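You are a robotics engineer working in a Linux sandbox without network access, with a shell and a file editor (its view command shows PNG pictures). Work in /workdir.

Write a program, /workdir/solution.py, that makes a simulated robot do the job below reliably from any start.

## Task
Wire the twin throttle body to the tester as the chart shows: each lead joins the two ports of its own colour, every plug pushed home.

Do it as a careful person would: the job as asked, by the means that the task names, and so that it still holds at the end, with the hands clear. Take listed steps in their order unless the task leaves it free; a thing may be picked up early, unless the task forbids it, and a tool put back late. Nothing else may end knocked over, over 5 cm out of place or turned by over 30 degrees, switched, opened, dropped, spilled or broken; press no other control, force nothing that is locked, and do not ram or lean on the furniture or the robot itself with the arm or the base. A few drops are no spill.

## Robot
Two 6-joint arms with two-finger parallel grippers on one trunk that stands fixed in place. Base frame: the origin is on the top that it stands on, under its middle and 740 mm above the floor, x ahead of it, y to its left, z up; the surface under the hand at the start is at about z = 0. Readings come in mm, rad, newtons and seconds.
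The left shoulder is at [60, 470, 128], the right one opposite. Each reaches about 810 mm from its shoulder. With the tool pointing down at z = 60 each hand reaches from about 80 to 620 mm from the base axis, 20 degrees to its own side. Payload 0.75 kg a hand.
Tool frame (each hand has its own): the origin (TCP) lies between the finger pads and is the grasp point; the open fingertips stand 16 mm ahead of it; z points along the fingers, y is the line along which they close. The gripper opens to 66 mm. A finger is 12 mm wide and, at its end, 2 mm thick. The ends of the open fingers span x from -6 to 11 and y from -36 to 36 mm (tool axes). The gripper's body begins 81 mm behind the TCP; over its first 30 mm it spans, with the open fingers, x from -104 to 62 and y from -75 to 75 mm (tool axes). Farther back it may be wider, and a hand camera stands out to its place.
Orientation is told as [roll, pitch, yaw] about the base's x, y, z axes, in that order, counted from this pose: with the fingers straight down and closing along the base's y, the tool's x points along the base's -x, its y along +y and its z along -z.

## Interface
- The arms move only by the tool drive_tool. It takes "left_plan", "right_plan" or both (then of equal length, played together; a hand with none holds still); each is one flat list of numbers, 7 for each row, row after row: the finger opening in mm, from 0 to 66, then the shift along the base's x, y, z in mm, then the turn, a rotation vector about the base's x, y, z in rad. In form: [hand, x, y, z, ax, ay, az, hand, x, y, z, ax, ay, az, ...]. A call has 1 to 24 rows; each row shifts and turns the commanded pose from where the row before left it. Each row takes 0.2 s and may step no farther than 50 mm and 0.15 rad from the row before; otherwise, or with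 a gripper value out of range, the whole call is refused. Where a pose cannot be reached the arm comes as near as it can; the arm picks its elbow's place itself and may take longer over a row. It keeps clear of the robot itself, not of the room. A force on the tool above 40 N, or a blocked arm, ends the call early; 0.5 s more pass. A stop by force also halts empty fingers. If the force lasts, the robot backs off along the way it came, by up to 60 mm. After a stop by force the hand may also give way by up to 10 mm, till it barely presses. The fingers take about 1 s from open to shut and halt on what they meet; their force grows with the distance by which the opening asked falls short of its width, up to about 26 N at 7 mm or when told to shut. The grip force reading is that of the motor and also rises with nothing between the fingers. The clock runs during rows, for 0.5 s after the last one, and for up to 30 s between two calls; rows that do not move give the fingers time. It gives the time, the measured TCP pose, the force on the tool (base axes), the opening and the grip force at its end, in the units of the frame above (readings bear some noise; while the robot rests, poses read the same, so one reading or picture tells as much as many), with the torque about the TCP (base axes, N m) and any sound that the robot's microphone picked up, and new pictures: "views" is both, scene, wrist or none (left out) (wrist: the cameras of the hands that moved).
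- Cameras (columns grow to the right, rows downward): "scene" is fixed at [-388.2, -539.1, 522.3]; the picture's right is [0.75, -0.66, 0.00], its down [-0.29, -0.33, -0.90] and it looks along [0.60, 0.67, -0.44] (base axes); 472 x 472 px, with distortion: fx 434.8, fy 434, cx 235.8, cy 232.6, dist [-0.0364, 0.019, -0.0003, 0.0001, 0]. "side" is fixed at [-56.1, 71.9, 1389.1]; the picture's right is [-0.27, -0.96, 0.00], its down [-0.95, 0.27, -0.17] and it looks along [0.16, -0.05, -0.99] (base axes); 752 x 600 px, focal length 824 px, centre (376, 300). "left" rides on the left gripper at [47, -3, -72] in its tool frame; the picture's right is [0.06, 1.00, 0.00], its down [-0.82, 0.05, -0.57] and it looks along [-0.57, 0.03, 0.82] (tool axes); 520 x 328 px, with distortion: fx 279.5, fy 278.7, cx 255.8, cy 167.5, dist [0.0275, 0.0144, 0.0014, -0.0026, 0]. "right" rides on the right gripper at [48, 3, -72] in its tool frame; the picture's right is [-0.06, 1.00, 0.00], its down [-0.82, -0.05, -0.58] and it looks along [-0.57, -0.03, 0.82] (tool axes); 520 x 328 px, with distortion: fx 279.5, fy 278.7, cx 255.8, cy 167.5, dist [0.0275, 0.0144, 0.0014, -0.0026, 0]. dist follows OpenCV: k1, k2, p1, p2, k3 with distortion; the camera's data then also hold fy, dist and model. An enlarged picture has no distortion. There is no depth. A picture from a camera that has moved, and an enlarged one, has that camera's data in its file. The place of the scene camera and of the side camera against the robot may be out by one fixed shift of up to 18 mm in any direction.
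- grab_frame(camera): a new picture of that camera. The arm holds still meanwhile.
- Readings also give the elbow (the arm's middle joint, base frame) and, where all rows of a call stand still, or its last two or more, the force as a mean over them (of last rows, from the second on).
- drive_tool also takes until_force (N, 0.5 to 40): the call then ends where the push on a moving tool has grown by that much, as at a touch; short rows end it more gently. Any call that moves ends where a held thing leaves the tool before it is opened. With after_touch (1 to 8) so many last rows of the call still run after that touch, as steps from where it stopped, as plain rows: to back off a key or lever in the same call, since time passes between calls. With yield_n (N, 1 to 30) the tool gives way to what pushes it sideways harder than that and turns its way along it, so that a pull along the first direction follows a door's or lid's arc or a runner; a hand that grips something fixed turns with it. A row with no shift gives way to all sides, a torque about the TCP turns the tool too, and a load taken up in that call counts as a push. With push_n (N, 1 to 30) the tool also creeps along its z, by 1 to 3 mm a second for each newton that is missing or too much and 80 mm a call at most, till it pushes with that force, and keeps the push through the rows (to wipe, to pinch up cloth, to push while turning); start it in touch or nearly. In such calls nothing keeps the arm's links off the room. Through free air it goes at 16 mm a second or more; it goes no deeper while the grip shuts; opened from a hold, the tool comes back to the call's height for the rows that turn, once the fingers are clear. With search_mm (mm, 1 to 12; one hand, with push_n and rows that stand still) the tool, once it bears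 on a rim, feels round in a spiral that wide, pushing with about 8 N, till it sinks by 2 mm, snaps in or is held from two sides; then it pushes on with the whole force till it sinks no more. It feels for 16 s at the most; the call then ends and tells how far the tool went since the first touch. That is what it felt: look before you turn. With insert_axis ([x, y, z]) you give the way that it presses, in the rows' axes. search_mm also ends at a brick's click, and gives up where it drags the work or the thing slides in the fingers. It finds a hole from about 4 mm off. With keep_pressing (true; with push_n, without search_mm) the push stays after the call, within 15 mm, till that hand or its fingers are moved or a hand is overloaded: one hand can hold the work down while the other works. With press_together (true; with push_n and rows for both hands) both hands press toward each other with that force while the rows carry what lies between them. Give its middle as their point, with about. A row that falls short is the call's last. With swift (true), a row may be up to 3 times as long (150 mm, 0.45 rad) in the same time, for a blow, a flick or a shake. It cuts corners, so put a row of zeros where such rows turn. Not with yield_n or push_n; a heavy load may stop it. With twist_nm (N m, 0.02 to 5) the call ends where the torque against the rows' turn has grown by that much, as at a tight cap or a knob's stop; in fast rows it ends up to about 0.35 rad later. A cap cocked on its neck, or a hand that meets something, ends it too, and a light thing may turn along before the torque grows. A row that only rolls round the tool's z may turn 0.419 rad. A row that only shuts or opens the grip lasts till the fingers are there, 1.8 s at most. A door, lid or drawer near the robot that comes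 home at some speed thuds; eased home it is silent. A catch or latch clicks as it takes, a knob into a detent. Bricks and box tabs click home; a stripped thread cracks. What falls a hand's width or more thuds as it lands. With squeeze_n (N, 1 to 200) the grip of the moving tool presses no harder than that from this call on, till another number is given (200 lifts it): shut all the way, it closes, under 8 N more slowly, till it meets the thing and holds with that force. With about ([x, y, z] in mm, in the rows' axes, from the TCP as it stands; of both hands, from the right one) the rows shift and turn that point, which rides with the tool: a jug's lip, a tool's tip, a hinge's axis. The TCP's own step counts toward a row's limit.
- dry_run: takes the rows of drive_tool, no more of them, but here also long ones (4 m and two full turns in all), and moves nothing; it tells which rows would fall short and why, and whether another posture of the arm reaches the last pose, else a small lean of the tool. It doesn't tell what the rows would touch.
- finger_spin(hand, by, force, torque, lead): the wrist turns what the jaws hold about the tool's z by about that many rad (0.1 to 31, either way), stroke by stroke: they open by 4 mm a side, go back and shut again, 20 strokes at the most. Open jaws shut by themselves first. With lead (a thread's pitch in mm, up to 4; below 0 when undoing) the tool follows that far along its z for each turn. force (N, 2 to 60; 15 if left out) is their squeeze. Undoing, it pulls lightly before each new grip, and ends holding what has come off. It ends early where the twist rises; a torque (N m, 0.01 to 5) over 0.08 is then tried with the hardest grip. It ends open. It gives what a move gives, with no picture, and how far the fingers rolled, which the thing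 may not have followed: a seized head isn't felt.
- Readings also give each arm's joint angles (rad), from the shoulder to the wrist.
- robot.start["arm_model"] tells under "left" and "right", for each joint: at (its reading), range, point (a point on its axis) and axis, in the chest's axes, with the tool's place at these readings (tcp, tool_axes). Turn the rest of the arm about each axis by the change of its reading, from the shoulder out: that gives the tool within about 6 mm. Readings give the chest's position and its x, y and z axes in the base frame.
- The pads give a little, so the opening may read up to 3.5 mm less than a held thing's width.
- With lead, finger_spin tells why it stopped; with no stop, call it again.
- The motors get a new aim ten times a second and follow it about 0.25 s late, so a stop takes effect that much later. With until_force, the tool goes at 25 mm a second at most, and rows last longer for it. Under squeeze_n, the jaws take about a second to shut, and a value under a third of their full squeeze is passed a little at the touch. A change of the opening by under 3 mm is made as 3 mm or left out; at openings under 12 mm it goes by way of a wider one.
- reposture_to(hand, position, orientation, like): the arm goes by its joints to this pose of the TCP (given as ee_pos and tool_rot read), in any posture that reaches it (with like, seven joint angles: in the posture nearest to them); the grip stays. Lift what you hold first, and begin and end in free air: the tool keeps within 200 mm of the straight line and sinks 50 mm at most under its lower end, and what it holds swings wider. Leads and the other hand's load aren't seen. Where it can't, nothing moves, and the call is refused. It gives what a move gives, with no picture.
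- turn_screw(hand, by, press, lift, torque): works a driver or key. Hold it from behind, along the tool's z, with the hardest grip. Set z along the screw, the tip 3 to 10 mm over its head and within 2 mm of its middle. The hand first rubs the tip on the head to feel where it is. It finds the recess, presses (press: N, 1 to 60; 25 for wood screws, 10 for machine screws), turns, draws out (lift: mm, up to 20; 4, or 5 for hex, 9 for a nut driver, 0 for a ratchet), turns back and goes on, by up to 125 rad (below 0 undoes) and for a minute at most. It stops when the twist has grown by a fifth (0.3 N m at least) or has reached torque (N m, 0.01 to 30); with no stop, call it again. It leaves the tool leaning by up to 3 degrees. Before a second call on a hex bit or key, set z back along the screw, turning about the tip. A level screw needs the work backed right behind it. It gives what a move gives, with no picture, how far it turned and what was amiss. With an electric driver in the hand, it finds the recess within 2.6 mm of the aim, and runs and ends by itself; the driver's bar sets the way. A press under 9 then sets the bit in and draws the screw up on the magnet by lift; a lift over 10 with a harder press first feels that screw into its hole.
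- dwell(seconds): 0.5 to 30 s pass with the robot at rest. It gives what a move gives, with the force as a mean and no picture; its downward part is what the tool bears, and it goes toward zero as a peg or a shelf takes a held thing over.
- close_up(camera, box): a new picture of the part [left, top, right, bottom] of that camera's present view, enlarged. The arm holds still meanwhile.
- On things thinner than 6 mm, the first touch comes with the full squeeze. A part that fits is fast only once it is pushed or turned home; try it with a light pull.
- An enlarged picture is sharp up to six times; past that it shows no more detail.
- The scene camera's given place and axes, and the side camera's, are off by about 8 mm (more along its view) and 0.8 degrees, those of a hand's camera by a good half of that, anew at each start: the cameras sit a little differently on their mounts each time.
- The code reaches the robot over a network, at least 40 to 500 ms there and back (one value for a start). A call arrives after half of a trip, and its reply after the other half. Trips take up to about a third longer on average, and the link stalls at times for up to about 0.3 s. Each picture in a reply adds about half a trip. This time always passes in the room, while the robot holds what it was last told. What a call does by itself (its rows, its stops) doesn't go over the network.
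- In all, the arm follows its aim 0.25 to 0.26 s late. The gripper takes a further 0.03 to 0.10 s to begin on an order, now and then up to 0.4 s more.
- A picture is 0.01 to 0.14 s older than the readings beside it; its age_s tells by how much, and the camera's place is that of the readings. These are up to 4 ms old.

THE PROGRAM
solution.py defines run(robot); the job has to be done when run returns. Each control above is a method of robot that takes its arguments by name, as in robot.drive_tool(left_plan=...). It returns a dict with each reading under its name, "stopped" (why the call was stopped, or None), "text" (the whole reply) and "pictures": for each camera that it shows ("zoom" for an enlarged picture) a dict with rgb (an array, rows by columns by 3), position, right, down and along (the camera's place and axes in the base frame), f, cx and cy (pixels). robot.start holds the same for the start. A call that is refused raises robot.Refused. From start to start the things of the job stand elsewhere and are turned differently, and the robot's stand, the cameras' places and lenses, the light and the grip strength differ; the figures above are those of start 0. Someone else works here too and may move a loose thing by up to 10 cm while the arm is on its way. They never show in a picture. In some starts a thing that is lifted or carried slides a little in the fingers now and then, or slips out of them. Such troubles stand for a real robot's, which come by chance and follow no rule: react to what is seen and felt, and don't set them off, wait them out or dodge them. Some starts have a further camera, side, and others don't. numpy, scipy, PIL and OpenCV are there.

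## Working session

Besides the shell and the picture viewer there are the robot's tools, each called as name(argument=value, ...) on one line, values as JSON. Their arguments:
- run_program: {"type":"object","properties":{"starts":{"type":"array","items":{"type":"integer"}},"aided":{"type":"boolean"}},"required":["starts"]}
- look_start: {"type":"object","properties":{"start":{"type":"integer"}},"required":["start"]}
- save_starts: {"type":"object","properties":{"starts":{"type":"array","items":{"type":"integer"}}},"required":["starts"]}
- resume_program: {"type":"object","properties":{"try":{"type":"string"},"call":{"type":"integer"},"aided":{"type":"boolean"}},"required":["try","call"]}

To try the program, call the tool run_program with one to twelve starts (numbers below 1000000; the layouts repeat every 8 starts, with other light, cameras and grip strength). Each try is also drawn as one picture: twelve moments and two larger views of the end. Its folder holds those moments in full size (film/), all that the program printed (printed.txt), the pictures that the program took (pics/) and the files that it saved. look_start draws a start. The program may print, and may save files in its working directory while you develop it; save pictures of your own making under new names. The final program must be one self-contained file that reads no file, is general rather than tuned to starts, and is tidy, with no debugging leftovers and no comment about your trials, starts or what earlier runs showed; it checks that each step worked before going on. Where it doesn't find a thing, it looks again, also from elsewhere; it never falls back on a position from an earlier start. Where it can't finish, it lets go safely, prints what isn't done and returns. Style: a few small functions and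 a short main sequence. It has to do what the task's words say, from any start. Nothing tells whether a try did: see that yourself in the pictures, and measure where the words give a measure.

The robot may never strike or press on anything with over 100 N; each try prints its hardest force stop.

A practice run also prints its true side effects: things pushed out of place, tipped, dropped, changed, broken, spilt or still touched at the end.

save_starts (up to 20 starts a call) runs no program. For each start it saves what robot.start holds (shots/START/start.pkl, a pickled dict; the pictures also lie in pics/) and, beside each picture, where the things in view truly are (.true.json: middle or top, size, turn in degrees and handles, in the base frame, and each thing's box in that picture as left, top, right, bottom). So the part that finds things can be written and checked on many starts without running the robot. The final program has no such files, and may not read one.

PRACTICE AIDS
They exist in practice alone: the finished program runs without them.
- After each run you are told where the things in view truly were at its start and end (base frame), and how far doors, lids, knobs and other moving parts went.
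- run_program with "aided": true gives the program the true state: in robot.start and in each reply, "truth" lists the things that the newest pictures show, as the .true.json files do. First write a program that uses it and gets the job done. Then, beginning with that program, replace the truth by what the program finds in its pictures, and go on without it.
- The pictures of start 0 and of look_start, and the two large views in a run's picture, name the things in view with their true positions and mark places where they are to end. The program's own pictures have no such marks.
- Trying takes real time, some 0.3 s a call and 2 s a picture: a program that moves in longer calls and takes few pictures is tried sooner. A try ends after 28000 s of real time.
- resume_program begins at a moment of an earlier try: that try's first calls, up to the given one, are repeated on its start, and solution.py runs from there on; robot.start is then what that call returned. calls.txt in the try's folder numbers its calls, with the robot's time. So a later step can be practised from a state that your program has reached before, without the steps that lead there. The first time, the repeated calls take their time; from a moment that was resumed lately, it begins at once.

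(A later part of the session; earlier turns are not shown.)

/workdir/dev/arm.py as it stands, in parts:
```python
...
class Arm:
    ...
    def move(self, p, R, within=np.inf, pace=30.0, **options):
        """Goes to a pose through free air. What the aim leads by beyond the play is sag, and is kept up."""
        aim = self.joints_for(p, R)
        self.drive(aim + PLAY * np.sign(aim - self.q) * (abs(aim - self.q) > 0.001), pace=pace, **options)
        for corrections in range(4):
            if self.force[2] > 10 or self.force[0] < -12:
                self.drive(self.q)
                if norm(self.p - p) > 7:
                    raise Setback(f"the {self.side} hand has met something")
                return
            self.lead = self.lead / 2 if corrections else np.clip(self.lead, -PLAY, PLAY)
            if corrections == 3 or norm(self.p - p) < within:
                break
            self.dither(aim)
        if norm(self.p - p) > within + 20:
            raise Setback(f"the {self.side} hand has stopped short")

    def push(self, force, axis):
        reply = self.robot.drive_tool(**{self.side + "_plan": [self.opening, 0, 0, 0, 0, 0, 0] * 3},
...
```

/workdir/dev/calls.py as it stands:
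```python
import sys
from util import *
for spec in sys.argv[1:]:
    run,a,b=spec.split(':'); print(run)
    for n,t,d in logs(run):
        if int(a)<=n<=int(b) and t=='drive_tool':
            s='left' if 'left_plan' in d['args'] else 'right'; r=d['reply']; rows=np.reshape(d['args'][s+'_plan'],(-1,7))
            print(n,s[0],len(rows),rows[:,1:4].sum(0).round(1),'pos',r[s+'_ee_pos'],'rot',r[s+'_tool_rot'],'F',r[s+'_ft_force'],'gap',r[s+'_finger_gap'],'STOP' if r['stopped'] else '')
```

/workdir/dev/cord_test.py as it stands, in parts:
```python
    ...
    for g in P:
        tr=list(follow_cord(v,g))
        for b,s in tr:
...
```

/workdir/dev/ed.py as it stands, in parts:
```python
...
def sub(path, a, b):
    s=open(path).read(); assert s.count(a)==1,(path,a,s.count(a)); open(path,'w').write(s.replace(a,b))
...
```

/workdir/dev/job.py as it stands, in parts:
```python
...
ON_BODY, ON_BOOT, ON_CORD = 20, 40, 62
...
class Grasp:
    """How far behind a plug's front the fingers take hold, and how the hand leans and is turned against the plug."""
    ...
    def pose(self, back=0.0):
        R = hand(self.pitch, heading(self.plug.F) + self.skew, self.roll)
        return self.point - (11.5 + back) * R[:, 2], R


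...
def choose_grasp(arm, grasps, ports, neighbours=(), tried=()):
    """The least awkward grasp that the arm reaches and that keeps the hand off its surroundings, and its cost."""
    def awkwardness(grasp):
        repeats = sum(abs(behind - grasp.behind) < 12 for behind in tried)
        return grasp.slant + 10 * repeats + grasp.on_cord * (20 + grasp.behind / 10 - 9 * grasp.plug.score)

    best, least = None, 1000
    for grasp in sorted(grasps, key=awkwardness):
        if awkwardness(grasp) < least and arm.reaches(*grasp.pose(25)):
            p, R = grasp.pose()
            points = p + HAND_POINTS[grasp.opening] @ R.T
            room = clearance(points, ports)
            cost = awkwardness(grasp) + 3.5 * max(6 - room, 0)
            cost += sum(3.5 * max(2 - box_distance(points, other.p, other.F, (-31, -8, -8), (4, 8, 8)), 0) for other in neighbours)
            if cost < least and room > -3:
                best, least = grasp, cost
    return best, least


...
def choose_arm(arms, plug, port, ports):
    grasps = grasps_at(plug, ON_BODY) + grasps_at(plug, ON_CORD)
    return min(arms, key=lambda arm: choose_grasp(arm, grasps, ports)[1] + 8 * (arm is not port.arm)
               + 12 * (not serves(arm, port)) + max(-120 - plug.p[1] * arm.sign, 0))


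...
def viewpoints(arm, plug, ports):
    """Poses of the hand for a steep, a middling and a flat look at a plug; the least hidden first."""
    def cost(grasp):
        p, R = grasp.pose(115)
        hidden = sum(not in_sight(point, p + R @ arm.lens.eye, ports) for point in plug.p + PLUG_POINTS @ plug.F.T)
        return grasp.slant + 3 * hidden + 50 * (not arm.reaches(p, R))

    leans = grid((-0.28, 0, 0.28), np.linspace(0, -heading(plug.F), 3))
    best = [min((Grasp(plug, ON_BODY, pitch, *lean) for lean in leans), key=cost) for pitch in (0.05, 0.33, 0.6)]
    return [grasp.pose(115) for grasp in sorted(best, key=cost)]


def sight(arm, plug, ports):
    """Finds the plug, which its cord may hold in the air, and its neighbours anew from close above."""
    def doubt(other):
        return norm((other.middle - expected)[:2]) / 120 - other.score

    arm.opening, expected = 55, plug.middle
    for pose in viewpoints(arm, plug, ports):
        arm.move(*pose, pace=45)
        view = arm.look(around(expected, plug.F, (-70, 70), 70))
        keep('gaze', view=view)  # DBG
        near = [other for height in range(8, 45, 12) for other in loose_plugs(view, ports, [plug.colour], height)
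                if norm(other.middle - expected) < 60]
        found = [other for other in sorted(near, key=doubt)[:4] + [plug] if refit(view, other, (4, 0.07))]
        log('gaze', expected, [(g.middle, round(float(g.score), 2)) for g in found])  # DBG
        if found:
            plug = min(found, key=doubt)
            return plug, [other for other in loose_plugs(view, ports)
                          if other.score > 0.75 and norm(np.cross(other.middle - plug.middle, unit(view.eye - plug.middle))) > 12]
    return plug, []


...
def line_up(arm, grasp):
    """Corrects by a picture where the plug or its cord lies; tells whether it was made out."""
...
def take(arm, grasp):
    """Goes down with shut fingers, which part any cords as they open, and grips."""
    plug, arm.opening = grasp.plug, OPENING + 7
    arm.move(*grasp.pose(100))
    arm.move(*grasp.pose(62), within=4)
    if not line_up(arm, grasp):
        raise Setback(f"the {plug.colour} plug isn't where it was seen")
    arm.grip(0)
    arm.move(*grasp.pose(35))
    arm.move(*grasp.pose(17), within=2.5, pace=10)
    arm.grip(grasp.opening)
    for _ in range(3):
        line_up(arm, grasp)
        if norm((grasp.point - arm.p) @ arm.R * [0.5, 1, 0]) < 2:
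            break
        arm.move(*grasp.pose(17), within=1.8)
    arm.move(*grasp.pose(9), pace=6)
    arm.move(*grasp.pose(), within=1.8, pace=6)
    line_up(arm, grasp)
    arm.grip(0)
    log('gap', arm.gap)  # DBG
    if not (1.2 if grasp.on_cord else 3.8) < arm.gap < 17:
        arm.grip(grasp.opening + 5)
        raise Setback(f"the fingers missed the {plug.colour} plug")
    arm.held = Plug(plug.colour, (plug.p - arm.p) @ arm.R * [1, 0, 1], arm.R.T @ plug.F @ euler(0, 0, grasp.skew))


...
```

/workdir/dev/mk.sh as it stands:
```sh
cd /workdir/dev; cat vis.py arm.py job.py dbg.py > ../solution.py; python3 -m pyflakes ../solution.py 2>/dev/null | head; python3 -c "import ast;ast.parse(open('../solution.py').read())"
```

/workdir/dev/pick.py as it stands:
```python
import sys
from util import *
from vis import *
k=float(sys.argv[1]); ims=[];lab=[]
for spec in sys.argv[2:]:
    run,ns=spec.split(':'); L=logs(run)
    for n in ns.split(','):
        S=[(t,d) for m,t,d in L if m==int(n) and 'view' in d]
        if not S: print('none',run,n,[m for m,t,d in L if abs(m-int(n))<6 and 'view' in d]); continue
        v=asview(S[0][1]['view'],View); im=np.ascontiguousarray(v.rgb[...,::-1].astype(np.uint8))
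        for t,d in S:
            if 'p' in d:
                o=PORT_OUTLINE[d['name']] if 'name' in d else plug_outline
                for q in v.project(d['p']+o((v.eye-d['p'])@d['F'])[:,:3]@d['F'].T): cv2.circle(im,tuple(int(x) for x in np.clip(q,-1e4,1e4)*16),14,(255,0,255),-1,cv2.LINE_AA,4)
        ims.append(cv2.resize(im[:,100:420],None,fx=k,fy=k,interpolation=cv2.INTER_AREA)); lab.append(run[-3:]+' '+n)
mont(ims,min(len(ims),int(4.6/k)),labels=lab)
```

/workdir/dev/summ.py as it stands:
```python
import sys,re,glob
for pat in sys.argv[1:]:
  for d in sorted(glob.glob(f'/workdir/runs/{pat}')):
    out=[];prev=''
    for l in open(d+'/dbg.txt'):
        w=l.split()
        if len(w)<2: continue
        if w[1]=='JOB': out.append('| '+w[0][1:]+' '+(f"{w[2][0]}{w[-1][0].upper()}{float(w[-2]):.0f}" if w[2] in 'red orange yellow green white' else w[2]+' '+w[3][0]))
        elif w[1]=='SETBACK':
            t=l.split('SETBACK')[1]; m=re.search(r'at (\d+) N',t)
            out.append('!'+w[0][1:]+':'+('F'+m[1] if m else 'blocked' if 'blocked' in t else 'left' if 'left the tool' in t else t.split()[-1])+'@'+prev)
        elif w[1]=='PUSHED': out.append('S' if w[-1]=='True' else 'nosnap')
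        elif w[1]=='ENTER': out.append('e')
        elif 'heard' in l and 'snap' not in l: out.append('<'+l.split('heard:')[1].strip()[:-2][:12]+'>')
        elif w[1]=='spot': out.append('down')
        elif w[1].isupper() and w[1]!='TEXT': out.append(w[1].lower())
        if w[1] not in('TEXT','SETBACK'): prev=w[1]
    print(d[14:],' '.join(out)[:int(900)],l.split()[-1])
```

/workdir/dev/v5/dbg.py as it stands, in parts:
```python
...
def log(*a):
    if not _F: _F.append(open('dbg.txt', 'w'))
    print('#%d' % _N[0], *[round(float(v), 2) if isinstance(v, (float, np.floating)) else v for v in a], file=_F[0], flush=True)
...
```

run_program(starts=[0,1,2,3])

```text
start 0: the program ran to its end; ended at 2315 s after 1150 calls; force stops 1, the hardest at 40 N; side effects: none; picture: runs/024_start0/film.png
truly, at the start (base frame, mm): test lead middle [181.0, 232.0, 4.0]; test plug middle [289.0, 306.0, 8.0], turned -55.0 degrees; test plug middle [314.0, 270.0, 8.0], turned -56.0 degrees; test lead middle [128.0, -215.0, 3.0]; test plug middle [224.0, -117.0, 8.0], turned -54.0 degrees; test plug middle [250.0, -152.0, 8.0], turned -54.0 degrees; test lead middle [50.0, 184.0, 4.0]; test plug middle [181.0, 224.0, 8.0], turned -82.0 degrees; test plug middle [187.0, 181.0, 8.0], turned -84.0 degrees; test lead middle [-26.0, -149.0, 2.0]; test plug middle [109.0, -129.0, 8.0], turned -91.0 degrees; test plug middle [108.0, -173.0, 8.0], turned -91.0 degrees; test lead middle [117.0, 148.0, 3.0]; test plug middle [254.0, 119.0, 8.0], turned -112.0 degrees; test plug middle [231.0, 80.0, 8.0], turned -105.0 degrees; wiring chart middle [612.0, 103.0, 133.0], turned -93.0 degrees
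truly, at the end (base frame, mm): test lead middle [189.0, 34.0, 40.0]; test plug middle [269.0, 215.0, 56.0], turned -91.0 degrees; test plug middle [268.0, -130.0, 55.0], turned -90.0 degrees; test lead middle [198.0, 61.0, 34.0]; test plug middle [269.0, 169.0, 55.0], turned 93.0 degrees; test plug middle [269.0, -85.0, 55.0], turned -91.0 degrees; test lead middle [163.0, -22.0, 27.0]; test plug middle [269.0, 125.0, 55.0], turned -90.0 degrees; test plug middle [269.0, -175.0, 55.0], turned -91.0 degrees; test lead middle [182.0, -94.0, 26.0]; test plug middle [269.0, 80.0, 54.0], turned -89.0 degrees; test plug middle [269.0, -265.0, 55.0], turned -91.0 degrees; test lead middle [179.0, -69.0, 35.0]; test plug middle [269.0, 35.0, 55.0], turned -91.0 degrees; test plug middle [268.0, -220.0, 54.0], turned -90.0 degrees
Setback: the fingers missed the orange plug
Setback: the hand can't get at the white plug
Setback: stopped in row 1 (left hand): the force on the tool passed its limit at 40 N (the readings are from after the stop); the commanded pose is now the measured one
Setback: the fingers missed the red plug
All plugs are home.

start 1: the program ran to its end; ended at 2431 s after 1358 calls; force stops 0; side effects: none; picture: runs/024_start1/film.png
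truly, at the start (base frame, mm): test lead middle [123.0, 184.0, 3.0]; test plug middle [258.0, 161.0, 8.0], turned -109.0 degrees; test plug middle [244.0, 120.0, 8.0], turned -109.0 degrees; test lead middle [23.0, -236.0, 4.0]; test plug middle [161.0, -203.0, 8.0], turned -82.0 degrees; test plug middle [153.0, -232.0, 8.0], turned -84.0 degrees; test lead middle [89.0, -108.0, 4.0]; test plug middle [193.0, -18.0, 8.0], turned -59.0 degrees; test plug middle [217.0, -58.0, 8.0], turned -55.0 degrees; test lead middle [133.0, -240.0, 11.0]; test plug middle [258.0, -266.0, 8.0], turned 83.0 degrees; test plug middle [256.0, -306.0, 8.0], turned 61.0 degrees; test lead middle [55.0, -144.0, 3.0]; test plug middle [192.0, -113.0, 8.0], turned -85.0 degrees; test plug middle [189.0, -167.0, 8.0], turned -93.0 degrees; wiring chart middle [556.0, -96.0, 133.0], turned -85.0 degrees
truly, at the end (base frame, mm): test lead middle [183.0, -72.0, 26.0]; test plug middle [269.0, 114.0, 55.0], turned -89.0 degrees; test plug middle [268.0, -230.0, 55.0], turned -89.0 degrees; test lead middle [192.0, -51.0, 36.0]; test plug middle [268.0, 69.0, 55.0], turned -88.0 degrees; test plug middle [269.0, -185.0, 55.0], turned -90.0 degrees; test lead middle [188.0, -120.0, 29.0]; test plug middle [269.0, 25.0, 55.0], turned -90.0 degrees; test plug middle [269.0, -274.0, 55.0], turned -91.0 degrees; test lead middle [186.0, -175.0, 29.0]; test plug middle [269.0, -365.0, 55.0], turned 93.0 degrees; test plug middle [268.0, -20.0, 54.0], turned 90.0 degrees; test lead middle [191.0, -198.0, 33.0]; test plug middle [269.0, -65.0, 54.0], turned -91.0 degrees; test plug middle [269.0, -320.0, 55.0], turned -90.0 degrees
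Setback: the right hand has met something
Setback: the hand can't get at the yellow plug
Setback: the right hand has met something
Setback: the right hand has met something
Setback: the fingers missed the yellow plug
Setback: the fingers missed the green plug
Setback: stopped in row 3 (right hand): the force on the tool changed by as much as was asked; the commanded pose now lies on the row's line, as far along as the tool got
Setback: the left hand has stopped short
All plugs are home.

start 2: the program ran to its end; ended at 1920 s after 1222 calls; force stops 1, the hardest at 44 N; side effects: none; picture: runs/024_start2/film.png
truly, at the start (base frame, mm): test lead middle [119.0, 260.0, 3.0]; test plug middle [252.0, 295.0, 8.0], turned -84.0 degrees; test plug middle [256.0, 252.0, 8.0], turned -84.0 degrees; test lead middle [119.0, -101.0, 3.0]; test plug middle [215.0, -4.0, 8.0], turned -54.0 degrees; test plug middle [241.0, -40.0, 8.0], turned -54.0 degrees; test lead middle [73.0, 146.0, 4.0]; test plug middle [203.0, 193.0, 8.0], turned -79.0 degrees; test plug middle [209.0, 154.0, 8.0], turned -80.0 degrees; test lead middle [37.0, -177.0, 4.0]; test plug middle [165.0, -128.0, 8.0], turned -77.0 degrees; test plug middle [175.0, -171.0, 8.0], turned -79.0 degrees; test lead middle [57.0, 92.0, 4.0]; test plug middle [190.0, 93.0, 8.0], turned -101.0 degrees; test plug middle [189.0, 48.0, 8.0], turned -101.0 degrees; wiring chart middle [577.0, 221.0, 133.0], turned -93.0 degrees
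truly, at the end (base frame, mm): test lead middle [196.0, 146.0, 41.0]; test plug middle [268.0, 315.0, 55.0], turned 91.0 degrees; test plug middle [268.0, -30.0, 54.0], turned -90.0 degrees; test lead middle [192.0, 105.0, 50.0]; test plug middle [268.0, 269.0, 55.0], turned -88.0 degrees; test plug middle [269.0, 15.0, 55.0], turned 89.0 degrees; test lead middle [216.0, 69.0, 48.0]; test plug middle [269.0, 224.0, 55.0], turned -89.0 degrees; test plug middle [269.0, -75.0, 55.0], turned -91.0 degrees; test lead middle [180.0, 12.0, 35.0]; test plug middle [269.0, 180.0, 55.0], turned -90.0 degrees; test plug middle [269.0, -165.0, 56.0], turned -91.0 degrees; test lead middle [158.0, -7.0, 27.0]; test plug middle [269.0, 135.0, 55.0], turned -91.0 degrees; test plug middle [269.0, -120.0, 55.0], turned -90.0 degrees
Setback: the red plug has slipped
Setback: the fingers missed the green plug
Setback: stopped in row 3 (left hand): the force on the tool changed by as much as was asked; the commanded pose now lies on the row's line, as far along as the tool got
All plugs are home.

start 3: the program ran to its end; ended at 2629 s after 1240 calls; force stops 0; side effects: none; picture: runs/024_start3/film.png
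truly, at the start (base frame, mm): test lead middle [90.0, 288.0, 3.0]; test plug middle [218.0, 240.0, 8.0], turned -120.0 degrees; test plug middle [197.0, 202.0, 8.0], turned -120.0 degrees; test lead middle [19.0, -118.0, 3.0]; test plug middle [154.0, -90.0, 8.0], turned -88.0 degrees; test plug middle [155.0, -134.0, 8.0], turned -88.0 degrees; test lead middle [98.0, 124.0, 3.0]; test plug middle [235.0, 129.0, 8.0], turned -97.0 degrees; test plug middle [229.0, 85.0, 8.0], turned -97.0 degrees; test lead middle [-16.0, -229.0, 2.0]; test plug middle [110.0, -175.0, 8.0], turned -77.0 degrees; test plug middle [120.0, -218.0, 8.0], turned -77.0 degrees; test lead middle [121.0, -100.0, 4.0]; test plug middle [257.0, -78.0, 8.0], turned -90.0 degrees; test plug middle [257.0, -122.0, 8.0], turned -90.0 degrees; wiring chart middle [579.0, 27.0, 133.0], turned -104.0 degrees
truly, at the end (base frame, mm): test lead middle [185.0, 38.0, 32.0]; test plug middle [269.0, -130.0, 55.0], turned 89.0 degrees; test plug middle [269.0, 215.0, 55.0], turned -87.0 degrees; test lead middle [173.0, 45.0, 31.0]; test plug middle [269.0, -85.0, 55.0], turned -90.0 degrees; test plug middle [268.0, 170.0, 55.0], turned -88.0 degrees; test lead middle [186.0, 13.0, 26.0]; test plug middle [269.0, 125.0, 55.0], turned -90.0 degrees; test plug middle [268.0, -174.0, 55.0], turned -92.0 degrees; test lead middle [180.0, -109.0, 36.0]; test plug middle [269.0, 80.0, 55.0], turned -90.0 degrees; test plug middle [268.0, -265.0, 56.0], turned -91.0 degrees; test lead middle [188.0, -80.0, 25.0]; test plug middle [269.0, 35.0, 55.0], turned -90.0 degrees; test plug middle [269.0, -220.0, 55.0], turned -89.0 degrees
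Setback: the fingers missed the green plug
Setback: the fingers missed the red plug
Setback: stopped in row 5 (left hand): the force on the tool changed by as much as was asked; the commanded pose now lies on the row's line, as far along as the tool got
Setback: the fingers missed the red plug
Setback: the fingers missed the yellow plug
All plugs are home.
```

```bash
cd /workdir/dev; sh mk.sh; python3 summ.py '024*'; for s in 0 1 2 3; do grep -a -B7 'SETBACK' ../runs/024_start$s/dbg.txt | grep -aE 'SETBACK|grasp| cord |gap' | sed 's/  */ /g' | cut -c1-100 | sed "s/^/$s /"; done
```

```text
024_start0 | 36 oR-216 cord142 !60:plug@gap | 64 oR-216 e S | 112 oL34 cord102 down | 151 oL34 e S | 201 yL169 cord86 down | 257 yR169 down | 304 yR-81 cord142 down | 358 yR-81 e S | 429 yL169 e S | 505 wL79 !513:plug@grasp | 530 wL79 !557:F40@held down | 569 wL79 e S | 627 wR-261 cord54 down | 663 wR-261 e e S | 727 gL-171 cord142 down | 767 gR-171 e e e S | 850 gL124 cord62 down | 883 gL124 e S | 944 rL-126 cord102 down | 984 rR-126 e S | 1044 rL214 cord142 !1071:plug@gap | 1075 rL214 e S 4056.0
024_start1 | 36 yR67 cord62 down | 83 yR67 !99:something@take | 117 yR67 !129:plug@grasp | 146 yR67 !164:something@take | 182 yR-187 cord102 down | 232 yR-187 e e S | 306 yR67 !328:something@take | 342 yR67 !359:plug@gap | 373 gR-277 cord54 down | 422 gL22 cord142 !447:plug@gap | 457 gL22 e S | 522 gR-277 e S | 575 wR-367 cord102 down | 618 wR-23 cord54 down | 661 wR-23 e S | 725 wR-367 e S | 783 oR-68 cord158 !808:got@gap | 820 oR-68 cord54 down | 871 oR-322 cord102 down | 910 oR-68 e S | 974 oR-322 e S | 1029 rR-232 cord54 down <thud> | 1076 rL112 cord142 !1096:short@cord | 1106 rL112 e S | 1167 rR-232 e S | 1224 yR67 cord102 down | 1278 yL67 e S 5144.08
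024_start2 | 42 oR-122 cord142 down | 93 oL132 cord102 down | 129 oL132 e S | 179 oR-122 e S | 227 rL-32 cord54 down | 264 rR-32 e S | 317 rL312 cord142 down | 361 rL312 !381:slipped@gap down | 399 rL312 e S | 467 gR-77 cord102 !511:plug@gap | 529 gR-77 cord54 down | 570 gR-77 e S | 631 gL222 cord54 down | 679 gL222 e S | 738 yL267 cord142 | 788 yL267 e S | 848 yL13 cord102 down | 900 yL13 !916:got@gap down | 930 yL13 e e S | 998 wL177 cord54 down | 1048 wR-167 cord142 down | 1086 wL177 e S | 1145 wR-167 e S 3847.92
024_start3 | 36 gR-172 cord142 !59:plug@gap | 63 gR-172 e S | 124 gL122 cord102 down | 166 gL122 e S | 225 oL32 cord54 down | 274 oR-217 cord86 down | 310 oR-217 e e S | 376 oL32 e e e S | 454 rL-127 cord102 down | 490 rL-127 down | 522 rL212 cord62 !553:plug@gap | 571 rL212 !593:got@held down | 602 rR-127 cord62 !639:plug@gap | 649 rL212 e S | 707 rR-127 cord94 down | 746 rR-127 e S | 807 yL167 cord102 down | 857 yR167 down | 887 yL-82 cord86 !915:plug@gap | 933 yL167 e S | 986 yL-82 e S | 1038 wR77 cord54 down | 1074 wL77 e S | 1133 wR-262 cord142 down | 1169 wR-262 e S 4671.91
0 #44 grasp [142. 0.35 0. 0.4 ] 27.84 [249.06 77.79 7.73] [-13.64 -1.42] 0.95
0 #47 cord -1.75 8 at [ 0.52 2.27 71.28] [-0.8 1.6 2.6]
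0 #52 cord -1.25 8 at [ 0.45 0.41 28.58] [-0.5 7.4 -1.9]
0 #58 cord 1.0 7 at [ 1.41 -4.02 17.6 ] [0.1 1.2 0.9]
0 #59 gap 0.0
0 #60 SETBACK the fingers missed the orange plug
0 #513 grasp None 1000 [ 124.92 -125.95 5.03] [1.3 0.46] 0.74
0 #513 SETBACK the hand can't get at the white plug
0 #538 grasp [20. 0.34 -0.14 0. ] 33.52 [ 124.11 -127.1 6.1 ] [1.28 1.05] 0.77
0 #552 gap 14.5
0 #557 SETBACK stopped in row 1 (left hand): the force on the tool passed its limit at 40 N (the readi
0 #1052 grasp [142. 0.35 0. 0. ] 26.94 [243.21 217.27 8.28] [87.38 0.68] 0.88
0 #1055 cord 0.25 8 at [ 1.21 1.35 75.14] [-0.2 -0.1 1.6]
0 #1060 cord 8.5 3 at [ 2.85 -1.51 26.39] [-0.1 -0.4 2.7]
0 #1065 cord None 0 at [-0.27 -1.62 28. ] [ 0.6 0.9 -1.2]
0 #1069 cord None 0 at [ 0.91 1.41 11.21] [ 1.5 -6.6 3. ]
0 #1070 gap 0.0
0 #1071 SETBACK the fingers missed the red plug
1 #85 grasp [20. 0.22 0. 0. ] 0.7 [ 224.76 -169.48 7.37] [ 5.78 -8.21] 0.88
1 #99 SETBACK the right hand has met something
1 #129 grasp None 1000 [ 349.86 -143.74 8. ] [-22.5 0. ] 0.12
1 #129 SETBACK the hand can't get at the yellow plug
1 #148 grasp [20. 0.34 0. 0. ] 10.62 [ 224.65 -168.38 7.61] [ 8.08 -7.81] 0.88
1 #164 SETBACK the right hand has met something
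1 #314 grasp [20. 0.34 0. 0. ] 20.02 [ 226.95 -152.53 8.99] [0.4 0.25] 0.95
1 #328 SETBACK the right hand has met something
1 #344 grasp [20. 0.34 0. 0. ] 11.38 [ 248.9 -138.61 9.2 ] [8.24 0.47] 0.96
1 #358 gap 21.8
1 #359 SETBACK the fingers missed the yellow plug
1 #430 grasp [142. 0.17 0. 0. ] 27.86 [233.04 -2.92 10.03] [29.27 1.26] 0.9
1 #436 cord 2.0 7 at [-0.89 1.2 72.25] [ 0.3 -11.1 1.8]
1 #441 cord 1.25 6 at [ 0.32 -0.62 29.29] [ -0.7 -14.6 0.2]
1 #445 cord -0.75 6 at [ 1.54 -0.45 11.5 ] [0.7 1.5 0.3]
1 #446 gap 0.0
1 #447 SETBACK the fingers missed the green plug
1 #794 cord -2.5 9 at [ 0.17 1.62 74.47] [-0.6 0.4 2.3]
1 #799 cord 0.75 12 at [-0.14 1.46 25.34] [-0.9 -1.9 2.8]
1 #802 cord 0.25 8 at [ 0.05 -0.14 28.38] [-0.5 1.5 -2.1]
1 #806 cord 0.0 7 at [-0.33 -1.47 16.89] [-2. -2.3 3.9]
1 #807 gap 2.8
1 #808 SETBACK stopped in row 3 (right hand): the force on the tool changed by as much as was asked; t
1 #1084 grasp [142. 0.35 -0.18 -0.4 ] 31.99 [215.08 -46.02 10.2 ] [44.55 1.02] 0.6
1 #1090 cord 6.75 8 at [ 7.58 4.87 81.84] [-0.6 -1.9 2.5]
1 #1096 SETBACK the left hand has stopped short
2 #363 grasp [20. 0.34 0. 0. ] 0.11 [ 57.47 318.41 11.05] [77.7 -0.57] 0.94
2 #378 gap 14.3
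2 #381 SETBACK the red plug has slipped
2 #481 cord -0.5 9 at [-5.09 5.66 66.75] [1. 1.1 1.8]
2 #489 cord -0.5 9 at [-4.85 4.57 30.88] [-0.7 1.1 1.6]
2 #494 cord 0.25 8 at [-4.86 4.38 30.36] [0.2 0.9 1. ]
2 #499 cord 0.0 9 at [-1.95 5.88 24.51] [-0.5 -6.7 0.6]
2 #509 cord 0.0 9 at [-2.13 0.6 24.88] [-0.7 1.1 0.1]
2 #510 gap 0.0
2 #511 SETBACK the fingers missed the green plug
2 #902 grasp [20. 0.34 0. 0. ] 0.11 [170.47 -7.75 8.77] [-61.49 -0.53] 0.91
2 #914 gap 14.6
2 #916 SETBACK stopped in row 3 (left hand): the force on the tool changed by as much as was asked; th
3 #44 grasp [142. 0.35 0. 0. ] 25.44 [246.56 83.74 5.06] [-6.61 0.41] 0.96
3 #47 cord 0.75 8 at [ 2.26 -0.99 74.99] [-0.8 1.3 2.5]
3 #53 cord -0.25 8 at [ 0.56 0.42 29.8 ] [-0.9 -1.6 0.4]
3 #57 cord 0.0 7 at [ 1.1 0.24 12.15] [ 0.2 -7.2 0.1]
3 #58 gap 0.0
3 #59 SETBACK the fingers missed the green plug
3 #530 grasp [62. 0.35 0. 0.4 ] 23.92 [146.11 26.49 13.32] [51.09 -3.19] 0.71
3 #536 cord -0.5 18 at [ 4.41 -0.82 72.34] [ 1. -7.4 1.1]
3 #541 cord -3.5 9 at [ 0.54 -0.93 28.26] [0.2 1. 0.2]
3 #546 cord -0.95 23 at [ 1.12 -0.34 32.74] [-1.3 10.6 -1.1]
3 #551 cord -3.75 15 at [ 1.04 0.58 10.34] [-0.8 1.5 -1.7]
3 #552 gap 0.0
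3 #553 SETBACK the fingers missed the red plug
3 #573 grasp [20. 0.34 0. 0. ] 0.02 [151.13 29.93 8.62] [50.28 0.24] 0.74
3 #588 gap 14.3
3 #593 SETBACK stopped in row 5 (left hand): the force on the tool changed by as much as was asked; th
3 #614 cord -0.75 8 at [ 0.65 2.48 73.06] [0. 1.4 0. ]
3 #622 cord 1.7 5 at [-2.06 3.2 24.15] [-0.2 1.1 -3.1]
3 #624 cord 3.22 9 at [-0.33 0.95 29.77] [-2.2 -9.9 -0.5]
3 #627 cord -1.0 6 at [ 0.09 -1.44 28. ] [-0.8 -2. 0.6]
3 #637 cord -1.0 11 at [-0.88 1.62 6.05] [ 1. 10.9 -0.5]
3 #638 gap 0.0
3 #639 SETBACK the fingers missed the red plug
3 #895 grasp [86. 0.35 0. 0. ] 21.77 [ 17.74 130.88 10.09] [-164.78 0.65] 0.85
3 #898 cord -0.5 15 at [ 2.23 0.44 74.8 ] [0.1 0.2 3.3]
3 #906 cord 2.25 12 at [-0.24 0.62 28.66] [ 0.9 1. -0.5]
3 #910 cord 0.0 13 at [-0.47 -0.25 28.65] [-0.8 2.1 -0.5]
3 #913 cord 3.5 13 at [-0.18 0.68 11.28] [0.3 0. 2.1]
3 #914 gap 0.0
3 #915 SETBACK the fingers missed the yellow plug
```

```bash
cd /workdir/dev; python3 calls.py 024_start0:552:558 024_start1:807:809 024_start2:914:917 024_start3:589:594 | cut -c1-150; python3 pick.py 0.8 024_start1:85,148,314,344,357 024_start2:381,902 024_start3:573 024_start0:532
```

```text
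024_start0
552 l 3 [0. 0. 0.] pos [109.0, -123.6, 18.5] rot [-0.134, -0.379, 0.042] F [0.1, 13.0, 3.3] gap 14.5 
553 l 2 [-30.3   3.4  11. ] pos [105.0, -120.7, 18.5] rot [-0.134, -0.389, 0.063] F [1.6, -14.5, 2.2] gap 14.5 
554 l 3 [-28.1  10.2  83.1] pos [79.1, -109.7, 57.0] rot [-0.099, -0.387, 0.045] F [0.7, 1.2, -4.8] gap 14.5 
556 l 7 [130.5  90.7  39.7] pos [195.2, -35.3, 109.1] rot [-0.143, -0.679, 0.922] F [2.4, -13.1, -5.1] gap 14.5 
557 l 4 [14.8 93.5  3.4] pos [194.6, -33.2, 98.2] rot [-0.145, -0.67, 0.899] F [1.7, 7.4, -4.9] gap 14.3 STOP
558 l 1 [ 0. -0. -0.] pos [194.5, -33.3, 98.2] rot [-0.145, -0.67, 0.899] F [1.6, 5.2, -5.7] gap 14.3 
024_start1
807 r 3 [0. 0. 0.] pos [152.6, -170.8, 20.4] rot [-0.037, -0.319, -0.27] F [-1.1, 2.8, 2.7] gap 2.8 
808 r 3 [-86.    6.1   6.1] pos [117.1, -171.1, 30.3] rot [-0.039, -0.381, -0.351] F [2.9, 1.7, 1.7] gap 2.8 STOP
809 r 3 [0. 0. 0.] pos [118.6, -169.8, 30.5] rot [-0.029, -0.384, -0.345] F [6.0, 0.9, 0.7] gap 25.6 
024_start2
914 l 3 [0. 0. 0.] pos [163.3, 11.6, 21.1] rot [0.053, -0.358, -1.14] F [0.2, 8.7, 2.0] gap 14.6 
915 l 1 [-16.2  23.3   9.6] pos [160.2, 29.1, 31.5] rot [0.045, -0.38, -1.128] F [5.5, -11.8, 0.1] gap 15.0 
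916 l 3 [-10.7  22.8  83.4] pos [170.7, 36.8, 99.6] rot [0.059, -0.44, -1.116] F [4.8, -6.4, -5.4] gap 15.0 STOP
917 l 1 [0. 0. 0.] pos [170.8, 36.6, 99.7] rot [0.059, -0.44, -1.116] F [5.2, -7.9, -5.2] gap 15.0 
024_start3
589 l 2 [-18.6 -23.    7.7] pos [125.3, -2.0, 27.3] rot [0.023, -0.36, 0.915] F [0.5, 11.2, 0.3] gap 14.3 
590 l 3 [-18.  -20.9  76.3] pos [112.9, -24.2, 102.1] rot [0.025, -0.365, 0.925] F [1.6, 14.8, -3.0] gap 14.3 
592 l 5 [100.8  88.6  11.1] pos [200.6, 60.0, 106.0] rot [0.028, -0.66, 0.888] F [0.8, -12.5, 0.4] gap 14.3 
593 l 5 [  7.5 137.8   5.4] pos [203.3, 162.4, 120.6] rot [-0.063, -0.613, 0.896] F [0.5, -1.6, -2.6] gap 14.3 STOP
594 l 1 [-0. -0.  0.] pos [203.3, 162.3, 120.6] rot [-0.061, -0.613, 0.896] F [-0.1, -1.8, -1.9] gap 14.3 
```

View /workdir/pics/m.png

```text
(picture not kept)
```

```bash
cd /workdir/dev; python3 - <<'E'
from ed import sub, fn
sub('job.py',"best = [min((Grasp(plug, ON_BODY, pitch, *lean) for lean in leans), key=cost) for pitch in (0.05, 0.33, 0.6)]",
 "best = [min((Grasp(plug, ON_BOOT, pitch, *lean) for lean in leans), key=cost) for pitch in (0, 0.25, 0.5)]")
sub('job.py',"if other.score > 0.75 and norm(np.cross","if norm(np.cross")
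sub('job.py',"(-31, -8, -8), (4, 8, 8)), 0) for other in neighbours","(-31, -8, -8), (8, 8, 8)), 0) for other in neighbours")
sub('job.py',"max(-120 - plug.p[1] * arm.sign, 0))","max(-60 - plug.p[1] * arm.sign, 0) / 4)")
sub('job.py','''    arm.move(*grasp.pose(), within=1.8, pace=6)
    line_up(arm, grasp)
''','''    touched = arm.move(*grasp.pose(), within=1.8, pace=6)
    if not grasp.on_cord:
        line_up(arm, grasp)
    elif not touched:
        arm.move(*grasp.pose(-3.5), pace=6)
    if grasp.on_cord: log('down', touched, (grasp.point - arm.p) @ arm.R, grasp.point, arm.force)  # DBG
''')
sub('arm.py','''        """Goes to a pose through free air. What the aim leads by beyond the play is sag, and is kept up."""''',
'''        """Goes to a pose and tells whether the hand touches there. A lead beyond the play is sag, and is kept up."""''')
sub('arm.py','''hand has met something")
                return
''','''hand has met something")
                return True
''')
sub('arm.py','''hand has stopped short")
''','''hand has stopped short")
        return False
''')
E
sh mk.sh; mkdir -p v6; cp vis.py arm.py job.py v6/; sed -i "s/trace_cord//; s/follow_cord(v,g)/follow_cord([v],g)/" cord_test.py; python3 cord_test.py | grep -v '^023' | cut -c1-120
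```

```text
    (20, array([0.34, 0.14, 0.  ]), array([ 246.96, -340.03,    8.  ])) 2.5920000000000014 0.010066032409667969 right
    (166, array([0.52, 0.  , 0.  ]), array([ 263.19, -157.85,    5.56])) 30.08274593949471 0.15892267227172852 right
    None 1000 1.1306092739105225 right
    None 1000 0.00482487678527832 left
    (62, array([0.35, 0.  , 0.  ]), array([241.22, 216.77,   4.78])) 18.466278493418617 0.0382075309753418 left
    (20, array([0.34, 0.  , 0.  ]), array([245.5 , 255.67,   8.  ])) 0.3770207395175136 0.008468389511108398 left
    (126, array([ 0.35, -0.18,  0.  ]), array([225.05, 151.33,   7.37])) 27.244060974121094 0.20668435096740723 left
    (54, array([0.35, 0.  , 0.  ]), array([  85.06, -162.  ,    4.96])) 16.639999618530272 0.02520442008972168 right
    (54, array([0.35, 0.  , 0.  ]), array([  81.27, -139.71,    4.78])) 16.639999618530272 0.028156518936157227 right
    (20, array([0.56, 0.28, 0.  ]), array([ 238.96, -178.03,    8.  ])) 16.58320726635559 0.03274273872375488 right
```

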